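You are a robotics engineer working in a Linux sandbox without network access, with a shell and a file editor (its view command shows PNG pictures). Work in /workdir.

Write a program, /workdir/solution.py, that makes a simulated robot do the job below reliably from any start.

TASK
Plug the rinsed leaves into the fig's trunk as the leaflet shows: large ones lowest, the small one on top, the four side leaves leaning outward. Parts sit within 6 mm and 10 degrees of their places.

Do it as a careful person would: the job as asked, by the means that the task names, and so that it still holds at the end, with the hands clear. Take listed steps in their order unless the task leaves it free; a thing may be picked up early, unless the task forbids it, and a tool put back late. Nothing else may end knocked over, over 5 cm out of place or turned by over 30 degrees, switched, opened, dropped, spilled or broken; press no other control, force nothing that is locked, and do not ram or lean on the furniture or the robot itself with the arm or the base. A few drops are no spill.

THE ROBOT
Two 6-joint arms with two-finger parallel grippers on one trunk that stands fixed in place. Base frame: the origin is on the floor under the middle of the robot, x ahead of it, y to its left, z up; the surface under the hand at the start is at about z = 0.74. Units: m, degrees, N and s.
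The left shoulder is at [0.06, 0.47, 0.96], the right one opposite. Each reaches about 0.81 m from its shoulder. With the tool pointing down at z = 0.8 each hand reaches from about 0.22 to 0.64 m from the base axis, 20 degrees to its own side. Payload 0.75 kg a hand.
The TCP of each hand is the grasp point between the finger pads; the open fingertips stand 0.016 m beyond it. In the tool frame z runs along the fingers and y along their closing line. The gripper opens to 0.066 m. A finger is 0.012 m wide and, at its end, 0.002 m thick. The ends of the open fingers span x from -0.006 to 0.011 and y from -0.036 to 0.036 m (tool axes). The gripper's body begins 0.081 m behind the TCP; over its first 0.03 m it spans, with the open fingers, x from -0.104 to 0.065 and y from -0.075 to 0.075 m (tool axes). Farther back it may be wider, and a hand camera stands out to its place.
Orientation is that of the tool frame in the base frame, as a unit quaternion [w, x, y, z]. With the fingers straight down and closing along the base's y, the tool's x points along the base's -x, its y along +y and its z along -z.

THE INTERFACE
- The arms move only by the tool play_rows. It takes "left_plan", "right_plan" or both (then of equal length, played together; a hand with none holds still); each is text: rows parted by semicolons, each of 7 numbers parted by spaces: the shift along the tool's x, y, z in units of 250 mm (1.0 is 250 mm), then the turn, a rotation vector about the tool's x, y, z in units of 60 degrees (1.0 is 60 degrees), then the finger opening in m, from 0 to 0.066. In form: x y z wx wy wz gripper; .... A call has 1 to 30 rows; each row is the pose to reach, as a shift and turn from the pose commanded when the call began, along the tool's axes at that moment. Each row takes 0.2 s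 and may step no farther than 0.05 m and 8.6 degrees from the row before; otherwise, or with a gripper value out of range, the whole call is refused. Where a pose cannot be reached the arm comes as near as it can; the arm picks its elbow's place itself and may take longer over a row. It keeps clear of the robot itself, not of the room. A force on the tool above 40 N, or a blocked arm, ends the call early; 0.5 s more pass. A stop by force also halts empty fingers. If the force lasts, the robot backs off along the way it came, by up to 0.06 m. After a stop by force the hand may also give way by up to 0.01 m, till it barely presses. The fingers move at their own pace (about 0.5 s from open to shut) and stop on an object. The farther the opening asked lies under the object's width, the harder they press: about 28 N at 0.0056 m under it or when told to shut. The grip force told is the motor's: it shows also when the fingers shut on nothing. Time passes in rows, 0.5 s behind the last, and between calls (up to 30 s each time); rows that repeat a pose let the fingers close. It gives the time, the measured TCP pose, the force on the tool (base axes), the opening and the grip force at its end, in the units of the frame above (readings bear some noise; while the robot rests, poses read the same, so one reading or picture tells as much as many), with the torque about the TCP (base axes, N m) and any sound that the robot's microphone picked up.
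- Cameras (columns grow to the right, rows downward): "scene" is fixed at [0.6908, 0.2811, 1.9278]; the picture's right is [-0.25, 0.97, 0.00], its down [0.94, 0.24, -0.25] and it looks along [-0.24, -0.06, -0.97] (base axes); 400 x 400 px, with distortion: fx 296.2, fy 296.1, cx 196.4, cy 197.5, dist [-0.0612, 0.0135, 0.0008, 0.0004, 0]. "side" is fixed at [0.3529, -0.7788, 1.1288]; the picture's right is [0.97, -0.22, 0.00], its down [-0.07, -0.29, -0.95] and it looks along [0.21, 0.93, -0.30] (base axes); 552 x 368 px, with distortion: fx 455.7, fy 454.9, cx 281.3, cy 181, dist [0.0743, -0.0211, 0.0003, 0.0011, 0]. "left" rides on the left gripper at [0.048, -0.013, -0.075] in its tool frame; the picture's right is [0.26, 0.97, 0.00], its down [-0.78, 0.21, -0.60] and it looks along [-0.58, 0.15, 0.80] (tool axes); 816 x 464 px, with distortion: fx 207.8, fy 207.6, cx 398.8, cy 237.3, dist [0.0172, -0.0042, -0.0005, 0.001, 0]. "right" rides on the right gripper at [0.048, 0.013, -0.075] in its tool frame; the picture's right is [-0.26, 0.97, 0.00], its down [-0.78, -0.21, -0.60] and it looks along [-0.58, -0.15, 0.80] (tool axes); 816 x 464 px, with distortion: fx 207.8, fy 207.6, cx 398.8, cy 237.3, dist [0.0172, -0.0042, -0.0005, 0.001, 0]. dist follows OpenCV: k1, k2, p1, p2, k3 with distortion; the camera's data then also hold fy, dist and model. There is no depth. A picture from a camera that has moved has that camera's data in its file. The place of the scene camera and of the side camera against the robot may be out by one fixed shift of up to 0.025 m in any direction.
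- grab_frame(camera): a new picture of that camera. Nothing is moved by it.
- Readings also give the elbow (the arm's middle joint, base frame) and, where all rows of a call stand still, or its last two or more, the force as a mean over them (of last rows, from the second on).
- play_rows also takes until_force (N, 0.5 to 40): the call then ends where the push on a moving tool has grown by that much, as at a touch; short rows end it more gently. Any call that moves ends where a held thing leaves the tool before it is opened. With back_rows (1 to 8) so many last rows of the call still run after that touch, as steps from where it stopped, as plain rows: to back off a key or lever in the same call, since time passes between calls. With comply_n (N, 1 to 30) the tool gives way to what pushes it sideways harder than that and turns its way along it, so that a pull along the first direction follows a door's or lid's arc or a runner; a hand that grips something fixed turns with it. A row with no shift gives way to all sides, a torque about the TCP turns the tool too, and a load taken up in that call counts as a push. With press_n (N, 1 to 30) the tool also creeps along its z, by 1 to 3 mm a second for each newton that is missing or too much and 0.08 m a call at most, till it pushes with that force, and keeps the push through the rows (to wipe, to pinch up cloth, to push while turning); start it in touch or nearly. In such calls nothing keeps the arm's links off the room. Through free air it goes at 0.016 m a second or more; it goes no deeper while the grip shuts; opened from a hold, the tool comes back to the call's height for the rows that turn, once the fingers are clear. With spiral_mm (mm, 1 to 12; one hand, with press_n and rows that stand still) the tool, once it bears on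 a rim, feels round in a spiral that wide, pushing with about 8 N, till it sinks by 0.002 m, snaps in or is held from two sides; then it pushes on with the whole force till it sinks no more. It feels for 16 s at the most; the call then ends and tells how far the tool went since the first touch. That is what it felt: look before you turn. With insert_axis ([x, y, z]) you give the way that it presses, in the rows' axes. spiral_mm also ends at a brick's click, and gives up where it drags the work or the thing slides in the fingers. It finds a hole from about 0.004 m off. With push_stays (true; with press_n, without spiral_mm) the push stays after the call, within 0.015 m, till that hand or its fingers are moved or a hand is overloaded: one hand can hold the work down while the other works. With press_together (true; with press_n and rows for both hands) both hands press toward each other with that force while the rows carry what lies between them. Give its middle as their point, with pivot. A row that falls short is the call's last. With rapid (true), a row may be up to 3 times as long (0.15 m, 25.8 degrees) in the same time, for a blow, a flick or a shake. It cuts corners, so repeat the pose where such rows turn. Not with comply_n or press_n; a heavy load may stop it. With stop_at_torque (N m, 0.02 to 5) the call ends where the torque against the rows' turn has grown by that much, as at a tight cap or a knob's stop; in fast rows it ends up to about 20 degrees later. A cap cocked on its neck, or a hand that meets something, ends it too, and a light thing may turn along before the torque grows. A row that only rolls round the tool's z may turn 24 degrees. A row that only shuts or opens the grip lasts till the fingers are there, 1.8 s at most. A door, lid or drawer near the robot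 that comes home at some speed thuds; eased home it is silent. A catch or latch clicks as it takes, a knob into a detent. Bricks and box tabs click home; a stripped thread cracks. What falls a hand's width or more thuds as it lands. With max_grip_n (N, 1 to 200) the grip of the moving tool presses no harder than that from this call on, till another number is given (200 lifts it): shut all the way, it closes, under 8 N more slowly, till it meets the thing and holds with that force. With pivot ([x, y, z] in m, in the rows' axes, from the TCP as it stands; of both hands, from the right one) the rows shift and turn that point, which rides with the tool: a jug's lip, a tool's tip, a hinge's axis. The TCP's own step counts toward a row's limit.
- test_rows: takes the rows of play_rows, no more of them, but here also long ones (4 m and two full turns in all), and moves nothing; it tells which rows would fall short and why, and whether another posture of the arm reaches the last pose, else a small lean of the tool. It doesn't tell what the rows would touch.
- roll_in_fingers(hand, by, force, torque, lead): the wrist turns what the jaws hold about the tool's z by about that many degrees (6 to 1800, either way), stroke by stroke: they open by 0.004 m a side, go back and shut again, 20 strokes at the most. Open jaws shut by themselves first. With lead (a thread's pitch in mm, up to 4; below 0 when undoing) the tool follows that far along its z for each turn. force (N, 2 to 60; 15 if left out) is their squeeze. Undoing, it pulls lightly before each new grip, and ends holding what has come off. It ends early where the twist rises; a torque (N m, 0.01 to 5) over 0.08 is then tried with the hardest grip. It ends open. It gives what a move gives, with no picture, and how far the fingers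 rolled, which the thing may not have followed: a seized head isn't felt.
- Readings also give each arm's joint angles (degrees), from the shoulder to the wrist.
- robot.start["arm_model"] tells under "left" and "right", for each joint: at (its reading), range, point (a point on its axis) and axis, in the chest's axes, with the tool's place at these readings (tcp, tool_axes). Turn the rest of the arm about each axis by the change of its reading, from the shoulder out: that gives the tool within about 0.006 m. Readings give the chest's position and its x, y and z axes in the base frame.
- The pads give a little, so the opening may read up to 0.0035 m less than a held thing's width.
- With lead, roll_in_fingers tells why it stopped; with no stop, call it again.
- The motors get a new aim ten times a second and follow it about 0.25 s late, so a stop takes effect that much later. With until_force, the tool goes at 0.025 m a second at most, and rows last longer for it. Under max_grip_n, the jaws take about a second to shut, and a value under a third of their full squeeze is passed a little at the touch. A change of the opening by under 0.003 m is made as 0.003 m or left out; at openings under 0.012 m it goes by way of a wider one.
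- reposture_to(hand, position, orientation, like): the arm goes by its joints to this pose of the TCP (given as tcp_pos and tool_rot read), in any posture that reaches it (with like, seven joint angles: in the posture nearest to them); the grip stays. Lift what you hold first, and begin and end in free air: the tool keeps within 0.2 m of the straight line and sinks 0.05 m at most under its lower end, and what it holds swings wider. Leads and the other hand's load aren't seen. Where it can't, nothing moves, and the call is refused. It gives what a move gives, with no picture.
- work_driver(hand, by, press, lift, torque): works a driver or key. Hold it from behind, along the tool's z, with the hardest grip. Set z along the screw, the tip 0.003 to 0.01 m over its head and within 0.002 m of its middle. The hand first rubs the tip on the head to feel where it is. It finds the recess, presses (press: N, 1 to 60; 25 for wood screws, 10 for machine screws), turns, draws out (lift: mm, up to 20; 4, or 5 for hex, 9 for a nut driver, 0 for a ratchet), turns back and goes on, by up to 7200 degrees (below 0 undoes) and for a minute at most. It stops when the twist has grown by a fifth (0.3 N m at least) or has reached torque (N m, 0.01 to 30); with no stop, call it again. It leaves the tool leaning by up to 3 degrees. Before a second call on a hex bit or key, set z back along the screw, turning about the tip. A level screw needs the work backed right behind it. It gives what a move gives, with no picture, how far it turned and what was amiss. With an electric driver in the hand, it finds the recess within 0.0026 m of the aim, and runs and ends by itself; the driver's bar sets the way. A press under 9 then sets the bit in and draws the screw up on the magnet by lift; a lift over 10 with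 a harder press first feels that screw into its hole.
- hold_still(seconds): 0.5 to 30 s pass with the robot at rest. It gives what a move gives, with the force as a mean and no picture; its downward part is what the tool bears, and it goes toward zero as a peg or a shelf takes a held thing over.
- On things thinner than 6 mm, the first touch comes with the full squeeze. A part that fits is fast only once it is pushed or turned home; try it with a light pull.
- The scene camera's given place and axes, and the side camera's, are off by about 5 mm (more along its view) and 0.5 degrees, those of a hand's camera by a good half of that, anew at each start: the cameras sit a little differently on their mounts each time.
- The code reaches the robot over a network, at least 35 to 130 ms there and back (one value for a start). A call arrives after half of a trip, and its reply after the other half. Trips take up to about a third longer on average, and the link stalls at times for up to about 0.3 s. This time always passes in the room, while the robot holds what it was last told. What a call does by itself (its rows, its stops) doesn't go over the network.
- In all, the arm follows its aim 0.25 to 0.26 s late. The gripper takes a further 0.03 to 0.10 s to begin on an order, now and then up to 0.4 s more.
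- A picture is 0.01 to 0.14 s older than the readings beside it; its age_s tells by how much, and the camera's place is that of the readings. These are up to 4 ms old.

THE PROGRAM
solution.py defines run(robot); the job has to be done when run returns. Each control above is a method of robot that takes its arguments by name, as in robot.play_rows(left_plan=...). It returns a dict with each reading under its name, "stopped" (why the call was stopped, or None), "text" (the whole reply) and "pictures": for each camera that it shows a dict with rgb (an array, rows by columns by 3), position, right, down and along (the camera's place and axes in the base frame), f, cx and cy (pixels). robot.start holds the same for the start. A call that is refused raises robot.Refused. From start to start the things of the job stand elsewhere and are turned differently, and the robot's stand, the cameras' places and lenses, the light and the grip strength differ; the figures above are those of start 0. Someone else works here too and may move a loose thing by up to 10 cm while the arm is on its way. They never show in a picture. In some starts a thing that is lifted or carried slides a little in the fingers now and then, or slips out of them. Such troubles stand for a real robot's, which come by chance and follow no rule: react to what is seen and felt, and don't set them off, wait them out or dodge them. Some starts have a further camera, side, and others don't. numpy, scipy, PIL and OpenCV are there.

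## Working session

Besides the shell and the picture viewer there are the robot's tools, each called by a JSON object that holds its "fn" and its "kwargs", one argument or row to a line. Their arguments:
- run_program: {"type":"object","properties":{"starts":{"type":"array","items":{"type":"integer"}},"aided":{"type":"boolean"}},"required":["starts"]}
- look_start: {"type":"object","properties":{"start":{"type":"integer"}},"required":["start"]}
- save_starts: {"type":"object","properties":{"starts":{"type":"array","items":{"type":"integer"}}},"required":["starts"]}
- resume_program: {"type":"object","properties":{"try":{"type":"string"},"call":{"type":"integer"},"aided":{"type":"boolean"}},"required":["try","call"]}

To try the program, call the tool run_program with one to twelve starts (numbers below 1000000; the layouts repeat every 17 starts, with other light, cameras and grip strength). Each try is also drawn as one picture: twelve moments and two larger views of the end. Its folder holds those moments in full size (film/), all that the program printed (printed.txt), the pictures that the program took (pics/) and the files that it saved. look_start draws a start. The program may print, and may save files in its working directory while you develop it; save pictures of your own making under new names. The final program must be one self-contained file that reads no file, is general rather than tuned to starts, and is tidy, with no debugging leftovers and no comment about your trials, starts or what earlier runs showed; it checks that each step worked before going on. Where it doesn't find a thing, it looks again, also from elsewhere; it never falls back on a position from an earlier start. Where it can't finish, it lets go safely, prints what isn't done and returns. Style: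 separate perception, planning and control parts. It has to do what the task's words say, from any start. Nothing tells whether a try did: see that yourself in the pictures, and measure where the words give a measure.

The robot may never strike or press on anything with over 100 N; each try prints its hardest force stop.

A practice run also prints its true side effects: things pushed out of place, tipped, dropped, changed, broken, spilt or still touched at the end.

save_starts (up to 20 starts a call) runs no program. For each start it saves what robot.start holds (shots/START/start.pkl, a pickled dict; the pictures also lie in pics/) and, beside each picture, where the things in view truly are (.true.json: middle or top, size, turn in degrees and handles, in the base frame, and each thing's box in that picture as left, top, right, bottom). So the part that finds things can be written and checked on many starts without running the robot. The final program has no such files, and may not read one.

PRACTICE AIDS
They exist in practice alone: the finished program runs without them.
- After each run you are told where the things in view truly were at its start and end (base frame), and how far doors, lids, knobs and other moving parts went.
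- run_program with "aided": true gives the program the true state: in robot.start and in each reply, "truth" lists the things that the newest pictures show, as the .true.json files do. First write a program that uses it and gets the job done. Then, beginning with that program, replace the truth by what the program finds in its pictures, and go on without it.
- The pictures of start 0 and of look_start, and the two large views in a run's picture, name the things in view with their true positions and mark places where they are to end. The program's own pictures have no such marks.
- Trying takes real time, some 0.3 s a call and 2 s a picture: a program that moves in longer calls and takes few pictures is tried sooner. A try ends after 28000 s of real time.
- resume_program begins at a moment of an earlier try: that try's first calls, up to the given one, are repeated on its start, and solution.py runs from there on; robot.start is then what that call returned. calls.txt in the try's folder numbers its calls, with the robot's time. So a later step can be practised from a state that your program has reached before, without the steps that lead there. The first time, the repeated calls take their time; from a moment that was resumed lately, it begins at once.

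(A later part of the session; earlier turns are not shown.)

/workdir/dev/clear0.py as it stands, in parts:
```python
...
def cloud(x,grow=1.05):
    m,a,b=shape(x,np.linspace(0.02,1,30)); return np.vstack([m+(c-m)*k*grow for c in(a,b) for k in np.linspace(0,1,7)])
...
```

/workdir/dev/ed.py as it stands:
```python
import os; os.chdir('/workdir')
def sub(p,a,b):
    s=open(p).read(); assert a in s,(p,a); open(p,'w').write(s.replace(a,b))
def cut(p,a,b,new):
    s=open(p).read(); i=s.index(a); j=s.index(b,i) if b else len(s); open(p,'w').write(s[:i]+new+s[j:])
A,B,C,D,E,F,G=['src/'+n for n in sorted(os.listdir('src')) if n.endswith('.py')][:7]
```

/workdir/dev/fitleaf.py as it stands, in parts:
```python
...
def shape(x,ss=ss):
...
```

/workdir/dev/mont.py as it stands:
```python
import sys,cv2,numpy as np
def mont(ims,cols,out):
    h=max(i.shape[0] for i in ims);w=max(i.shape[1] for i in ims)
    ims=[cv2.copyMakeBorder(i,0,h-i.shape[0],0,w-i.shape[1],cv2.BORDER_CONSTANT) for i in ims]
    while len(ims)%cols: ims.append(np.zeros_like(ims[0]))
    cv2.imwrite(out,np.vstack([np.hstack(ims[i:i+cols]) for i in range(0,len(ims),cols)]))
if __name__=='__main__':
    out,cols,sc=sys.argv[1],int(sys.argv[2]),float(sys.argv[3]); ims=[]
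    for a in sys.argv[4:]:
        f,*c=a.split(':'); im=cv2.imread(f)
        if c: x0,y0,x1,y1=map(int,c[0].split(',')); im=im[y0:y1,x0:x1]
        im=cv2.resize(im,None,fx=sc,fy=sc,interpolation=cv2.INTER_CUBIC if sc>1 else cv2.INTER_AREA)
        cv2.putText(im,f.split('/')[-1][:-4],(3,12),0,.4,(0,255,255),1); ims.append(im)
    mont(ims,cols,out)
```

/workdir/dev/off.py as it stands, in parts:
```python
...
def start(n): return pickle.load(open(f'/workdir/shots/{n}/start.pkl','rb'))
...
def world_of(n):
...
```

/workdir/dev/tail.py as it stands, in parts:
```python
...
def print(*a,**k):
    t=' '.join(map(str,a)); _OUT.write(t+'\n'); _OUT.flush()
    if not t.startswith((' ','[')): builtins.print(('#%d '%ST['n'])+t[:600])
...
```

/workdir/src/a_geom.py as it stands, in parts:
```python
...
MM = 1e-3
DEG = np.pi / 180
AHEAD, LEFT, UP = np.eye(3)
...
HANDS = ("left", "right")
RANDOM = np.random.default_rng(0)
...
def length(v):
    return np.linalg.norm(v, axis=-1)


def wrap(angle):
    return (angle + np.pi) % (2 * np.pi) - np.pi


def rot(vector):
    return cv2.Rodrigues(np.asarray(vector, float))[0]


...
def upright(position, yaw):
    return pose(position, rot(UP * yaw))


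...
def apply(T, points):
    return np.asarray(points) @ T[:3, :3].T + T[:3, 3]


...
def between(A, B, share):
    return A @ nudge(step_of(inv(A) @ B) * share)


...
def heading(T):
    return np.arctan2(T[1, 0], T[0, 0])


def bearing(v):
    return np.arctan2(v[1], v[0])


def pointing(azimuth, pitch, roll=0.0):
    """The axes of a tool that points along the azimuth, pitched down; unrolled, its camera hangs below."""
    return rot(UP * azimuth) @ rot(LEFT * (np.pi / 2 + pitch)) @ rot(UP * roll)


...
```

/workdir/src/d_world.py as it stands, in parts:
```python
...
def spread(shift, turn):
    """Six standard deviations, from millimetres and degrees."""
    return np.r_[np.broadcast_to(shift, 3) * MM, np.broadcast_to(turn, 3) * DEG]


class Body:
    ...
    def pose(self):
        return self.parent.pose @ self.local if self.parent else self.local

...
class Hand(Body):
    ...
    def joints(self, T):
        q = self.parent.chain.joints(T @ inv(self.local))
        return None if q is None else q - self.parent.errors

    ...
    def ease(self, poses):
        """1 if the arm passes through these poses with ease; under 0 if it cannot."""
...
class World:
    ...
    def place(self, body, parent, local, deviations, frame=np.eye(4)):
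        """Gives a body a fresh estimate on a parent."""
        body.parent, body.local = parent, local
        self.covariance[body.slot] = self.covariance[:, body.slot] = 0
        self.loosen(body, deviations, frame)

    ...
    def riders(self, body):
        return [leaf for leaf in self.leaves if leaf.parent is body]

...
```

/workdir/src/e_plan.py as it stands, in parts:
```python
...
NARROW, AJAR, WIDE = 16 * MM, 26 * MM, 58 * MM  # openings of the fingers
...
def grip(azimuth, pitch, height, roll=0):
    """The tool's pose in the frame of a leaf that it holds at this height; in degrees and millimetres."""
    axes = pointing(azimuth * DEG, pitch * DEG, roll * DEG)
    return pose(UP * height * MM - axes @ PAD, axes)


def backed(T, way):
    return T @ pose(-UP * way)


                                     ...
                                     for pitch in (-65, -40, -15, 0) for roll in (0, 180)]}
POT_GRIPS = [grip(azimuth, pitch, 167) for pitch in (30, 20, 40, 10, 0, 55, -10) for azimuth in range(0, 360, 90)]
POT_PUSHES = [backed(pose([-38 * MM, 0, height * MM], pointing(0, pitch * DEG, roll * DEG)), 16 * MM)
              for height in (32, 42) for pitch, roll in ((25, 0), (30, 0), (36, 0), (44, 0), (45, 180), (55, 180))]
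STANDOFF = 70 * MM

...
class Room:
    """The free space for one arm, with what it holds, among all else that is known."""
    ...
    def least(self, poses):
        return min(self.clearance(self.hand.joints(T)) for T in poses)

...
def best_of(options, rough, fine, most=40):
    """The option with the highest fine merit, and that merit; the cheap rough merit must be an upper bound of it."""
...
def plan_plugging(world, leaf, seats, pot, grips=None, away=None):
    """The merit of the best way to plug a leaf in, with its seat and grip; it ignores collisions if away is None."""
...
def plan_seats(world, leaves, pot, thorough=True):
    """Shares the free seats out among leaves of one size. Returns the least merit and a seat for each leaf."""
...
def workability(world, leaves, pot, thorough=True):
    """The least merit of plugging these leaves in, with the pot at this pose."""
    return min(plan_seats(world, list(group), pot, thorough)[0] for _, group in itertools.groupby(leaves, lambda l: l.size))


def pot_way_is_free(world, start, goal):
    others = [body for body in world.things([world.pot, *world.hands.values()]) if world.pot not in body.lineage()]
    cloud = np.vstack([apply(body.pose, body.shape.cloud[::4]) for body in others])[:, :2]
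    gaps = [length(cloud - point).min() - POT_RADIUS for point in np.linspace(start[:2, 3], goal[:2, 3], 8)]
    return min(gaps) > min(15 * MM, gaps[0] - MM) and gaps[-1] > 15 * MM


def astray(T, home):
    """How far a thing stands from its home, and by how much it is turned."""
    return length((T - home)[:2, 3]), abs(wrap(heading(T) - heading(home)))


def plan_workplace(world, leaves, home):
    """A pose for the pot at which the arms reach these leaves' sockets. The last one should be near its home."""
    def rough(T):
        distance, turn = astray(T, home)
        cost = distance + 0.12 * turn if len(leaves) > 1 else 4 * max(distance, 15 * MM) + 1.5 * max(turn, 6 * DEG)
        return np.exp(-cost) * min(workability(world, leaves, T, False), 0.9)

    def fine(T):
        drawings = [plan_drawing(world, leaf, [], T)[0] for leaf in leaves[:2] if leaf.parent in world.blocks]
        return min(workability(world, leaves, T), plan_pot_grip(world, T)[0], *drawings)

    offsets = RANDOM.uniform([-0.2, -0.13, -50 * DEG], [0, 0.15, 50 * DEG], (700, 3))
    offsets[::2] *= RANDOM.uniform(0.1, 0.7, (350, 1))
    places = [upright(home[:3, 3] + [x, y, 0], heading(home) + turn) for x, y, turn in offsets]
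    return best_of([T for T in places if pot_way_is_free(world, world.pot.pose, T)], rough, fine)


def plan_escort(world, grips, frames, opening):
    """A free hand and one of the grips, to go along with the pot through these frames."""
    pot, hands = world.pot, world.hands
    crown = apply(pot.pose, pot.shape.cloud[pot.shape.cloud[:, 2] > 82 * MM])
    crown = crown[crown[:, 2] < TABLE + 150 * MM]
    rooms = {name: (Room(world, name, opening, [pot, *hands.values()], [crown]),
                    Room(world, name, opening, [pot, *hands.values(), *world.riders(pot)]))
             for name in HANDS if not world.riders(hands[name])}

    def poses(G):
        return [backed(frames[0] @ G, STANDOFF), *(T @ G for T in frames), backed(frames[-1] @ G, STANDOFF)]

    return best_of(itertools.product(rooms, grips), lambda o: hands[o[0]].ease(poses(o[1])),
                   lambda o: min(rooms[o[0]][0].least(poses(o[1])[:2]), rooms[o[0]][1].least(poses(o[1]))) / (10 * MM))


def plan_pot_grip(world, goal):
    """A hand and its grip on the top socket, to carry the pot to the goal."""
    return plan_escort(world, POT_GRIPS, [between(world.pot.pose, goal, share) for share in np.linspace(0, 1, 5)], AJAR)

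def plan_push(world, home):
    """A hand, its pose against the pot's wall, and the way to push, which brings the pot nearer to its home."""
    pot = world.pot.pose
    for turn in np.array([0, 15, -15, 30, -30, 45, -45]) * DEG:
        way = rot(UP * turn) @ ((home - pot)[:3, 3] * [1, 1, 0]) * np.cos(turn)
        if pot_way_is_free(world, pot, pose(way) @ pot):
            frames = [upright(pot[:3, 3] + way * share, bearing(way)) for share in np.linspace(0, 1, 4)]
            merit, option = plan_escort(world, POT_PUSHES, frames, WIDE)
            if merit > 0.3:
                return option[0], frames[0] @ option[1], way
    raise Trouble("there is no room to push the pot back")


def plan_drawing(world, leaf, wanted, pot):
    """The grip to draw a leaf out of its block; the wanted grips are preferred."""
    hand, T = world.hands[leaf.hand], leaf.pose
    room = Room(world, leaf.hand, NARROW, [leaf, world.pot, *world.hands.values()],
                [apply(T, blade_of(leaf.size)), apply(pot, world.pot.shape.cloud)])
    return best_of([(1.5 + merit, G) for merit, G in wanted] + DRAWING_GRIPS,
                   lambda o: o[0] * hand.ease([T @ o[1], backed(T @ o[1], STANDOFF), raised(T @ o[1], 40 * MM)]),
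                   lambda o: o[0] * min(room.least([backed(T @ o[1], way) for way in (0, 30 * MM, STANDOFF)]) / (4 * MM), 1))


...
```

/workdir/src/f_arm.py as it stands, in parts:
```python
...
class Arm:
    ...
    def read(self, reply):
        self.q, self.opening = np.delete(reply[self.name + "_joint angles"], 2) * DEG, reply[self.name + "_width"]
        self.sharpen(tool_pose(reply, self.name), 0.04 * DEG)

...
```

```bash
cd /workdir; python3 - <<'EOF'
exec(open('dev/ed.py').read())
cut(E,'POT_GRIPS = ','STANDOFF = ','''POT_GRIPS = [grip(azimuth, pitch, height) for pitch, height in ((30, 167), (20, 167), (40, 167), (10, 167), (55, 167), (-12, 161))
             for azimuth in range(0, 360, 90)]
''')
cut(E,'def astray','def plan_drawing','''def astray(T, home):
    """How far a thing stands from its home, and by how much it is turned."""
    return length((T - home)[:2, 3]), abs(wrap(heading(T) - heading(home)))


def pot_holds(world):
    """The ways in which a free hand can take the pot by its top socket: a merit, the hand's name and the grip."""
    pot, hands, holds = world.pot, world.hands, []
    crown = apply(pot.pose, pot.shape.cloud[pot.shape.cloud[:, 2] < 150 * MM])
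    for name in (name for name in HANDS if not world.riders(hands[name])):
        room = Room(world, name, AJAR, [pot, *hands.values()], [crown])
        for G in POT_GRIPS:
            poses = [backed(pot.pose @ G, way) for way in (STANDOFF, 30 * MM, 0)]
            if (ease := hands[name].ease(poses)) > 0 and (spare := room.least(poses)) > 2.5 * MM:
                holds.append((min(ease, 0.5 + spare / (20 * MM)), name, G))
    return holds


def plan_carrying(world, holds, goal):
    """The best of the holds for carrying the pot to the goal, with its merit."""
    pot, hands = world.pot, world.hands
    rooms = {name: Room(world, name, AJAR, [pot, *hands.values(), *world.riders(pot)]) for name in HANDS}

    def poses(G):
        return [between(pot.pose, goal, share) @ G for share in np.linspace(0, 1, 5)] + [backed(goal @ G, STANDOFF)]

    return best_of(holds, lambda o: min(o[0], hands[o[1]].ease(poses(o[2]))), lambda o: rooms[o[1]].least(poses(o[2])) / (10 * MM))


def plan_workplace(world, leaves, home, holds):
    """A pose to carry the pot to, near its home, at which the arms reach the sockets of these leaves."""
    def rough(T):
        distance, turn = astray(T, home)
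        reach = max((world.hands[name].ease([T @ G]) for _, name, G in holds), default=0)
        cost = (distance + 0.12 * turn) * (1 if leaves else 8)
        return np.exp(-cost) * min(reach, workability(world, leaves, T, False), 0.9 if leaves else 0.5)

    def fine(T):
        drawings = [plan_drawing(world, leaf, [], T)[0] for leaf in leaves[:2] if leaf.parent in world.blocks]
        return min(workability(world, leaves, T), plan_carrying(world, holds, T)[0], *drawings)

    offsets = RANDOM.uniform([-0.2, -0.13, -70 * DEG], [0, 0.15, 70 * DEG], (700, 3))
    offsets *= 1 if leaves else np.linspace(0, 0.8, len(offsets))[:, None]
    places = [upright(home[:3, 3] + [x, y, 0], heading(home) + turn) for x, y, turn in offsets]
    return best_of([T for T in places if pot_way_is_free(world, world.pot.pose, T)], rough, fine)


''')
sub(E,"    return min(plan_seats(world, list(group), pot, thorough)[0] for _, group in itertools.groupby(leaves, lambda l: l.size))","    groups = itertools.groupby(leaves, lambda leaf: leaf.size)\n    return min((plan_seats(world, list(group), pot, thorough)[0] for _, group in groups), default=1)")
EOF
cat > tmp/t4.py <<'EOF'
import os; os.environ['OMP_NUM_THREADS']=os.environ['OPENBLAS_NUM_THREADS']='1'
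exec(open('/workdir/dev/off.py').read())
ap=lambda G:(round(bearing(G[:3,2])/DEG),round(-np.arcsin(G[2,2])/DEG))
def job(n):
    W=world_of(n); t=time.time(); home=W.pot.pose; o=['%d home %s %d'%(n,home[:2,3],round(wrap(2*heading(home))/2/DEG))]
    def move(ls):
        H=pot_holds(W); m,T=plan_workplace(W,ls,home,H)
        if m>0:
            m2,(_,h,G)=plan_carrying(W,H,T); o.append('\n   [%d] -> %.2f %s %d %s %s %.2f t%.0f|'%(len(ls),m,((T-home)[:2,3]*1e3).round(),round(wrap(heading(T)-heading(home))/DEG),h[0],ap(G),m2,time.time()-t))
        else: o.append('\n   [%d] NO PLACE'%len(ls))
        return m,T
    for k,l in enumerate(W.leaves):
        if workability(W,[x for x in W.leaves[k:] if x.size==l.size],W.pot.pose)<.4:
            for c in (5,4):
                m,T=move(W.leaves[k:c])
                if m>.5: break
            if m>0: W.pot.local=T
        T=W.pot.pose; m0,seats=plan_seats(W,[x for x in W.leaves[k:] if x.size==l.size],T); m,opt=plan_plugging(W,l,seats[:1],T,away=[])
        if not opt: o.append('FAIL'); break
        o.append('%s%s %.2f %s|'%(l.size[0],l.hand[0],m,ap(opt[2]))); W.place(l,W.pot,opt[1],spread(1,1))
    for _ in range(3):
        if not np.less(astray(W.pot.pose,home),(.03,15*DEG)).all():
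            m,T=move([])
            if m>0: W.pot.local=T
    return ' '.join(o)
import multiprocessing as mp
for r in mp.Pool(2).imap(job,map(int,sys.argv[1:])): print(r,flush=True)
EOF
time python3 tmp/t4.py $(seq 0 16)
```

```text
0 home [ 0.59 -0.05] 5 ll 1.00 (-150, 0)| lr 1.00 (135, 0)| 
   [3] -> 0.75 [-70.  13.] 51 r (0, 20) 0.98 t5| ml 0.99 (-150, 8)| mr 1.00 (-165, 0)| sl 1.00 (105, 45)| 
   [0] -> 0.50 [0. 0.] 0 r (0, -12) 0.83 t5|
1 home [ 0.58 -0.07] 14 ll 1.00 (-150, 0)| lr 0.99 (128, 0)| 
   [3] -> 0.78 [-52.  27.] 41 r (0, 20) 0.98 t5| ml 0.91 (-150, 16)| mr 1.00 (-165, 0)| sl 0.91 (-112, 45)| 
   [0] -> 0.50 [0. 0.] 0 r (0, -12) 0.83 t5|
2 home [ 0.59 -0.04] 11 ll 1.00 (-120, 0)| lr 0.99 (128, 0)| 
   [3] -> 0.76 [-93.  46.] 31 r (0, 20) 0.95 t2| ml 0.91 (-150, 16)| mr 1.00 (-165, 0)| sl 1.00 (-105, 45)| 
   [0] -> 0.50 [0. 0.] 0 r (0, -12) 0.83 t2|
3 home [ 0.61 -0.04] -26 ll 0.99 (-112, 0)| lr 1.00 (135, 0)| 
   [3] -> 0.76 [-81.  47.] -37 l (180, 10) 0.94 t2| ml 1.00 (-165, 0)| mr 0.98 (158, 8)| sl 0.83 (-112, 45)| 
   [0] -> 0.47 [-6.  4.] 0 l (180, -12) 0.50 t2|
4 home [ 0.6  -0.07] -34 ll 0.81 (-112, 16)| lr 1.00 (135, 0)| 
   [3] -> 0.77 [-144.   31.] -2 l (180, 10) 0.82 t2| ml 1.00 (-165, 0)| mr 0.98 (150, 8)| sl 0.97 (112, 45)| 
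   [0] -> 0.42 [-17.  12.] 1 l (180, -12) 0.54 t2|
5 home [ 0.62 -0.1 ] 0 ll 0.41 (-128, 8)| lr 1.00 (135, 0)| 
   [3] -> 0.71 [-76.  44.] 69 r (0, 10) 0.94 t2| ml 1.00 (-150, 0)| mr 1.00 (-165, 0)| sl 0.79 (-105, 45)| 
   [0] -> 0.50 [0. 0.] 0 r (0, -12) 0.83 t2|
6 home [ 0.58 -0.03] 24 ll 1.00 (-150, 0)| lr 0.98 (128, 8)| 
   [3] -> 0.80 [-43.  18.] 33 r (0, 10) 0.94 t2| ml 0.99 (-150, 8)| mr 1.00 (-165, 0)| sl 1.00 (105, 45)| 
   [0] -> 0.50 [0. 0.] 0 r (0, -12) 0.83 t2|
7 home [ 0.61 -0.1 ] -23 
   [5] -> 0.75 [-162.   33.] -9 r (-90, 10) 1.00 t4| ll 1.00 (-150, 0)| lr 1.00 (135, 0)| ml 1.00 (-165, 0)| mr 0.84 (150, 16)| sl 0.98 (112, 45)| 
   [0] -> 0.30 [-32.  46.] -5 l (180, -12) 0.65 t5| 
   [0] -> 0.30 [-29.  42.] -6 l (180, -12) 0.57 t5| 
   [0] -> 0.30 [-33.  34.] -7 l (180, -12) 0.50 t5|
8 home [ 0.62 -0.05] -32 ll 0.83 (-112, 8)| lr 1.00 (135, 0)| 
   [3] -> 0.76 [-71.  73.] -32 l (180, 10) 0.86 t2| ml 1.00 (-150, 0)| mr 0.98 (150, 8)| sl 0.89 (-112, 45)| 
   [0] -> 0.44 [-12.  11.] 0 l (180, -12) 0.51 t2|
9 home [ 0.6  -0.07] -19 ll 0.99 (-120, 8)| lr 1.00 (135, 0)| 
   [3] -> 0.72 [-187.  -23.] -14 r (180, 20) 0.74 t3| ml 1.00 (-165, 0)| mr 0.90 (150, 8)| sl 0.98 (112, 45)| 
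   [0] NO PLACE 
   [0] NO PLACE 
   [0] NO PLACE
10 home [ 0.6  -0.08] -35 ll 0.64 (-112, 16)| lr 1.00 (135, 0)| 
   [3] -> 0.58 [-150.   36.] -1 l (180, 10) 0.58 t4| ml 1.00 (-165, 0)| mr 0.98 (150, 8)| sl 0.95 (112, 45)| 
   [0] -> 0.39 [-24.  18.] 0 l (180, -12) 0.56 t4|
11 home [ 0.58 -0.02] -15 ll 0.99 (-120, 8)| lr 1.00 (135, 0)| 
   [3] -> 0.76 [-131.  -14.] -19 l (180, 20) 0.97 t2| ml 1.00 (-165, 0)| mr 0.98 (150, 8)| sl 0.98 (112, 45)| 
   [0] -> 0.50 [0. 0.] 0 l (180, -12) 0.59 t2|
12 home [ 0.63 -0.09] 29 
   [5] -> 0.74 [-139.   36.] 24 r (0, 10) 1.00 t2| ll 1.00 (-150, 0)| lr 1.00 (135, 0)| ml 0.99 (-150, 8)| mr 1.00 (-165, 0)| sl 1.00 (105, 45)| 
   [0] -> 0.50 [0. 0.] 0 r (0, -12) 0.83 t3|
13 home [ 0.64 -0.08] -7 
   [5] -> 0.69 [-136.   27.] 58 r (0, 10) 1.00 t3| ll 1.00 (-150, 0)| lr 1.00 (135, 0)| ml 0.91 (-150, 16)| mr 1.00 (-165, 0)| sl 1.00 (105, 45)| 
   [0] -> 0.44 [-5. -2.] 5 r (0, -12) 0.49 t4|
14 home [ 0.61 -0.09] -24 
   [5] -> 0.74 [-168.   37.] -5 r (-90, 10) 1.00 t3| ll 1.00 (-120, 0)| lr 1.00 (135, 0)| ml 1.00 (-165, 0)| mr 0.83 (150, 16)| sl 0.98 (112, 45)| 
   [0] -> 0.32 [-20.  54.] 0 l (180, -12) 0.55 t3| 
   [0] -> 0.31 [-31.  40.] 0 l (180, -12) 0.47 t4| 
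   [0] -> 0.30 [-51.  19.] -4 l (180, -12) 0.47 t4|
15 home [ 0.61 -0.07] -28 ll 0.75 (-112, 8)| lr 1.00 (135, 0)| 
   [3] -> 0.75 [-175.   15.] -4 l (180, 10) 0.75 t1| ml 1.00 (-165, 0)| mr 0.95 (150, 8)| sl 0.98 (112, 45)| 
   [0] -> 0.36 [-27.  30.] 0 l (180, -12) 0.67 t1| 
   [0] -> 0.36 [-27.  24.] 2 l (180, -12) 0.51 t2| 
   [0] -> 0.38 [-16.  29.] -1 l (180, -12) 0.51 t2|
16 home [ 0.6  -0.08] -27 ll 0.96 (-112, 8)| lr 1.00 (135, 0)| 
   [3] -> 0.77 [-130.   47.] -7 l (180, 10) 0.77 t3| ml 1.00 (-165, 0)| mr 0.98 (150, 8)| sl 0.98 (112, 45)| 
   [0] -> 0.37 [-13.  27.] -3 l (180, -12) 0.52 t3| 
   [0] -> 0.37 [-32.  22.] 0 l (180, -12) 0.52 t3| 
   [0] -> 0.37 [-12.  32.] -2 l (180, -12) 0.57 t3|
real	0m29.975s
user	0m56.727s
sys	0m0.185s
```

```bash
cd /workdir; cat > tmp/t5.py <<'EOF'
exec(open('/workdir/dev/off.py').read())
am=start(0)['arm_model']['right']; print([j['range'] for j in am['joints']] if 'joints' in am else am)
for n in (7,9,14):
    W=world_of(n); home=W.pot.pose
    for T in (home,pose([-.03,.02,0])@home,upright(home[:3,3]+[-.187,-.023,0],heading(home)-14*DEG)):
      for h in HANDS:
        for G in POT_GRIPS[-4:]:
            q=W.hands[h].joints(T@G)
            if q is not None and (T@G)[0,2]>.7: print(n,T[:2,3],h,(q/DEG).round(),round(W.hands[h].ease([T@G]),2),round(W.hands[h].ease([backed(T@G,STANDOFF)]),2))
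EOF
python3 tmp/t5.py
```

```text
{'at': [50.06, 6.93, 0.0, 70.34, 0.0, 103.62, 49.81], 'range': [[-175.0, 175.0], [-104.0, 70.0], [0.0, 0.0], [2.0, 178.0], [-175.0, 175.0], [-105.0, 126.0], [-175.0, 175.0]], 'point': [[0.06, -0.47, -0.0481], [0.06, -0.47, 0.0], [0.06, -0.47, 0.0], [0.1212, -0.3969, 0.2906], [0.2464, -0.2473, 0.3347], [0.309, -0.1726, 0.3567], [0.308, -0.1738, 0.252]], 'axis': [[0.0, 0.0, 1.0], [-0.7667, 0.642, 0.0], [0.0, 0.0, 0.0], [-0.7667, 0.642, 0.0], [0.6262, 0.7479, 0.2204], [-0.7667, 0.6419, 0.0], [-0.01, -0.0118, -0.9999]], 'slides': [False, False, False, False, False, False, False], 'tcp': [0.3071, -0.1749, 0.157], 'tool_axes': [[-1.0, -0.0035, 0.0092], [-0.0036, 0.9999, -0.0118], [-0.0092, -0.0118, -0.9999]]}
7 [ 0.61 -0.1 ] right [ 52.  73.  42.  72. -81. -62.] -1 -1
7 [ 0.58 -0.08] left [ 55.  72.  44.  43. -50. -39.] -1 0.99
7 [ 0.58 -0.08] right [ 55.  73.  43.  74. -85. -62.] -1 -1
7 [ 0.42 -0.12] left [ 67.  59.  74.  35. -61. -25.] 1 1
7 [ 0.42 -0.12] right [  67.   59.   73.   90. -108.  -49.] -1 -1
9 [ 0.6  -0.07] left [ 53.  77.  34.  49. -47. -46.] -1 0.67
9 [ 0.6  -0.07] right [ 53.  78.  32.  72. -78. -66.] -1 -1
9 [ 0.57 -0.05] left [ 54.  67.  56.  43. -56. -36.] 0.39 1
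9 [ 0.57 -0.05] right [ 57.  78.  33.  74. -81. -67.] -1 -1
9 [ 0.42 -0.09] left [ 67.  55.  82.  37. -67. -25.] 1 1
9 [ 0.42 -0.09] right [  69.   62.   67.   88. -107.  -53.] -1 -1
14 [ 0.61 -0.09] right [ 52.  80.  27.  74. -80. -70.] -1 -1
14 [ 0.58 -0.07] left [ 53.  70.  48.  39. -49. -35.] -1 1
14 [ 0.58 -0.07] right [ 55.  79.  29.  75. -84. -70.] -1 -1
14 [ 0.43 -0.11] left [ 66.  58.  77.  31. -62. -22.] 1 1
14 [ 0.43 -0.11] right [  67.   62.   67.   90. -109.  -53.] -1 -1
```

```bash
cd /workdir; python3 - <<'EOF'
exec(open('dev/ed.py').read())
sub(E,'STANDOFF = ','''POT_PUSHES = [backed(pose([-38 * MM, 0, height * MM], pointing(0, pitch * DEG, roll * DEG)), 16 * MM)
              for height in (32, 42) for pitch, roll in ((25, 0), (30, 0), (36, 0), (44, 0), (45, 180), (55, 180))]
STANDOFF = ''')
sub(E,'def plan_drawing','''def plan_push(world, home):
    """A hand, its pose against the pot's wall, and a way to push that brings the pot nearer to its home; or None."""
    pot, hands = world.pot, world.hands
    rooms = {name: Room(world, name, WIDE, [pot, *hands.values()]) for name in HANDS}
    ahead = {name: Room(world, name, WIDE, [pot, *hands.values(), *world.riders(pot)]) for name in HANDS}

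    def poses(T, way):
        return [backed(T, STANDOFF), T, pose(way / 2) @ T, pose(way) @ T, backed(pose(way) @ T, STANDOFF)]

    def left(way):
        return max(astray(pose(way) @ pot.pose, home)[0], 20 * MM) / astray(pot.pose, home)[0]

    ways = [rot(UP * turn) @ (home - pot.pose)[:3, 3] * [1, 1, 0] * np.cos(turn) * share
            for turn in np.arange(-45, 46, 15) * DEG for share in (0.9, 0.7, 0.5)]
    options = [(name, upright(pot.pose[:3, 3], bearing(way)) @ G, way) for way in ways for name in HANDS for G in POT_PUSHES
               if length(way) > 15 * MM and pot_way_is_free(world, pot.pose, pose(way) @ pot.pose)]
    merit, option = best_of(options, lambda o: (1 - left(o[2])) * min(2 * hands[o[0]].ease(poses(*o[1:])), 1),
                            lambda o: min(rooms[o[0]].least(poses(*o[1:])[:2]), ahead[o[0]].least(poses(*o[1:]))) / (12 * MM), 300)
    return option if merit > 0.2 else None


def plan_drawing''')
s=open('tmp/t4.py').read()
s=s.replace("[x for x in W.leaves[k:] if x.size==l.size],W.pot.pose)<.4","W.leaves[k:],W.pot.pose)<.4")
s=s[:s.index("    for _ in range(3):")]+'''    for _ in range(4):
        d,a=astray(W.pot.pose,home)
        if d<.035 and a<18*DEG: break
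        p=a<15*DEG and plan_push(W,home)
        if p: W.pot.local=pose(p[2])@W.pot.pose; o.append('push %s %s pitch %d left %.0f t%.0f'%(p[0],(p[2][:2]*1e3).round(),ap(p[1])[1],astray(W.pot.pose,home)[0]*1e3,time.time()-t))
        else:
            m,T=move([])
            if m>0: W.pot.local=T
'''+s[s.index("    return ' '.join(o)"):]
open('tmp/t4.py','w').write(s)
EOF
time python3 tmp/t4.py $(seq 0 16)
```

```text
0 home [ 0.59 -0.05] 5 
   [5] -> 0.75 [-70.  13.] 51 r (0, 10) 1.00 t7| ll 1.00 (135, 0)| lr 0.98 (128, 8)| ml 0.99 (-150, 8)| mr 1.00 (-165, 0)| sl 1.00 (105, 45)| 
   [0] -> 0.50 [0. 0.] 0 r (0, -12) 0.83 t7|
1 home [ 0.58 -0.07] 14 
   [5] -> 0.78 [-52.  27.] 41 r (0, 10) 1.00 t6| ll 0.99 (142, 0)| lr 0.98 (128, 8)| ml 0.91 (-150, 16)| mr 1.00 (-165, 0)| sl 0.91 (-112, 45)| 
   [0] -> 0.50 [0. 0.] 0 r (0, -12) 0.83 t7|
2 home [ 0.59 -0.04] 11 
   [5] -> 0.76 [-90.   8.] 39 r (0, 10) 1.00 t2| ll 1.00 (-150, 0)| lr 0.98 (128, 8)| ml 0.99 (-150, 8)| mr 1.00 (-165, 0)| sl 1.00 (105, 45)| 
   [0] -> 0.50 [0. 0.] 0 r (0, -12) 0.83 t2|
3 home [ 0.61 -0.04] -26 
   [5] -> 0.76 [-81.  47.] -37 l (180, 10) 1.00 t4| ll 0.98 (-112, 8)| lr 1.00 (-150, 0)| ml 1.00 (-165, 0)| mr 0.98 (158, 8)| sl 0.83 (-112, 45)| 
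   [0] -> 0.47 [-6.  4.] 0 l (180, -12) 0.50 t4|
4 home [ 0.6  -0.07] -34 
   [5] -> 0.77 [-144.   31.] -2 r (-90, 10) 1.00 t3| ll 1.00 (-120, 0)| lr 1.00 (135, 0)| ml 1.00 (-165, 0)| mr 0.98 (150, 8)| sl 0.97 (112, 45)| push right [130. -28.] pitch 30 left 15 t3
5 home [ 0.62 -0.1 ] 0 
   [5] -> 0.71 [-76.  44.] 69 r (0, 10) 1.00 t3| ll 1.00 (135, 0)| lr 0.98 (112, 8)| ml 1.00 (-150, 0)| mr 1.00 (-165, 0)| sl 0.79 (-105, 45)| 
   [0] -> 0.50 [0. 0.] 0 r (0, -12) 0.83 t3|
6 home [ 0.58 -0.03] 24 
   [5] -> 0.80 [-39.  17.] 38 l (-90, 10) 1.00 t3| ll 1.00 (135, 0)| lr 0.98 (112, 8)| ml 1.00 (-150, 0)| mr 1.00 (-165, 0)| sl 1.00 (105, 45)| 
   [0] -> 0.50 [0. 0.] 0 r (0, -12) 0.83 t3|
7 home [ 0.61 -0.1 ] -23 
   [5] -> 0.75 [-162.   33.] -9 r (-90, 10) 1.00 t4| ll 1.00 (-150, 0)| lr 1.00 (135, 0)| ml 1.00 (-165, 0)| mr 0.84 (150, 16)| sl 0.98 (112, 45)| push right [146. -30.] pitch 30 left 17 t4
8 home [ 0.62 -0.05] -32 
   [5] -> 0.74 [-192.   27.] 1 r (-90, 10) 1.00 t3| ll 1.00 (-120, 0)| lr 1.00 (135, 0)| ml 1.00 (-165, 0)| mr 0.98 (150, 8)| sl 1.00 (105, 45)| push right [173. -24.] pitch 30 left 19 t3
9 home [ 0.6  -0.07] -19 
   [5] -> 0.74 [-154.   13.] -18 r (-90, 10) 1.00 t5| ll 1.00 (-150, 0)| lr 1.00 (135, 0)| ml 1.00 (-165, 0)| mr 0.98 (150, 8)| sl 0.76 (112, 45)| 
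   [0] -> 0.35 [-18.  28.] -5 l (180, -12) 0.60 t5|
10 home [ 0.6  -0.08] -35 
   [5] -> 0.75 [-165.   47.] 3 r (-90, 10) 1.00 t4| ll 1.00 (-120, 0)| lr 1.00 (135, 0)| ml 1.00 (-165, 0)| mr 0.98 (150, 8)| sl 1.00 (105, 45)| push right [148. -42.] pitch 30 left 17 t4
11 home [ 0.58 -0.02] -15 
   [5] -> 0.75 [-47.  68.] -45 l (180, 10) 1.00 t2| ll 0.96 (-120, 16)| lr 1.00 (-150, 0)| ml 0.99 (165, 0)| mr 0.89 (150, 8)| sl 0.98 (-112, 45)| 
   [0] -> 0.50 [0. 0.] 0 l (180, -12) 0.59 t2|
12 home [ 0.63 -0.09] 29 
   [5] -> 0.73 [-135.    8.] 37 r (0, 10) 1.00 t2| ll 1.00 (135, 0)| lr 0.99 (128, 0)| ml 1.00 (-150, 0)| mr 1.00 (-165, 0)| sl 1.00 (-105, 45)| 
   [0] -> 0.50 [0. 0.] 0 r (0, -12) 0.83 t2|
13 home [ 0.64 -0.08] -7 
   [5] -> 0.70 [-106.   43.] 66 r (0, 10) 1.00 t3| ll 0.99 (142, 0)| lr 0.98 (112, 8)| ml 0.99 (-150, 8)| mr 1.00 (-165, 0)| sl 0.83 (98, 45)| 
   [0] -> 0.43 [-10.  -9.] 3 r (0, -12) 0.58 t4|
14 home [ 0.61 -0.09] -24 
   [5] -> 0.74 [-192.   28.] -4 r (-90, 10) 1.00 t3| ll 1.00 (-150, 0)| lr 1.00 (135, 0)| ml 1.00 (-165, 0)| mr 0.84 (150, 16)| sl 1.00 (105, 45)| push right [173. -25.] pitch 30 left 19 t4
15 home [ 0.61 -0.07] -28 
   [5] -> 0.71 [-139.   42.] -41 r (-90, 10) 1.00 t3| ll 0.99 (-120, 8)| lr 1.00 (-150, 0)| ml 1.00 (-165, 0)| mr 0.99 (165, 0)| sl 0.98 (-112, 45)| 
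   [0] -> 0.37 [-22.  22.] -1 l (180, -12) 0.48 t3|
16 home [ 0.6  -0.08] -27 
   [5] -> 0.76 [-159.   13.] -2 r (-90, 10) 1.00 t5| ll 1.00 (-150, 0)| lr 1.00 (135, 0)| ml 1.00 (-165, 0)| mr 0.77 (150, 16)| sl 0.98 (112, 45)| push right [143. -11.] pitch 30 left 16 t5
real	0m36.861s
user	1m10.114s
sys	0m0.172s
```

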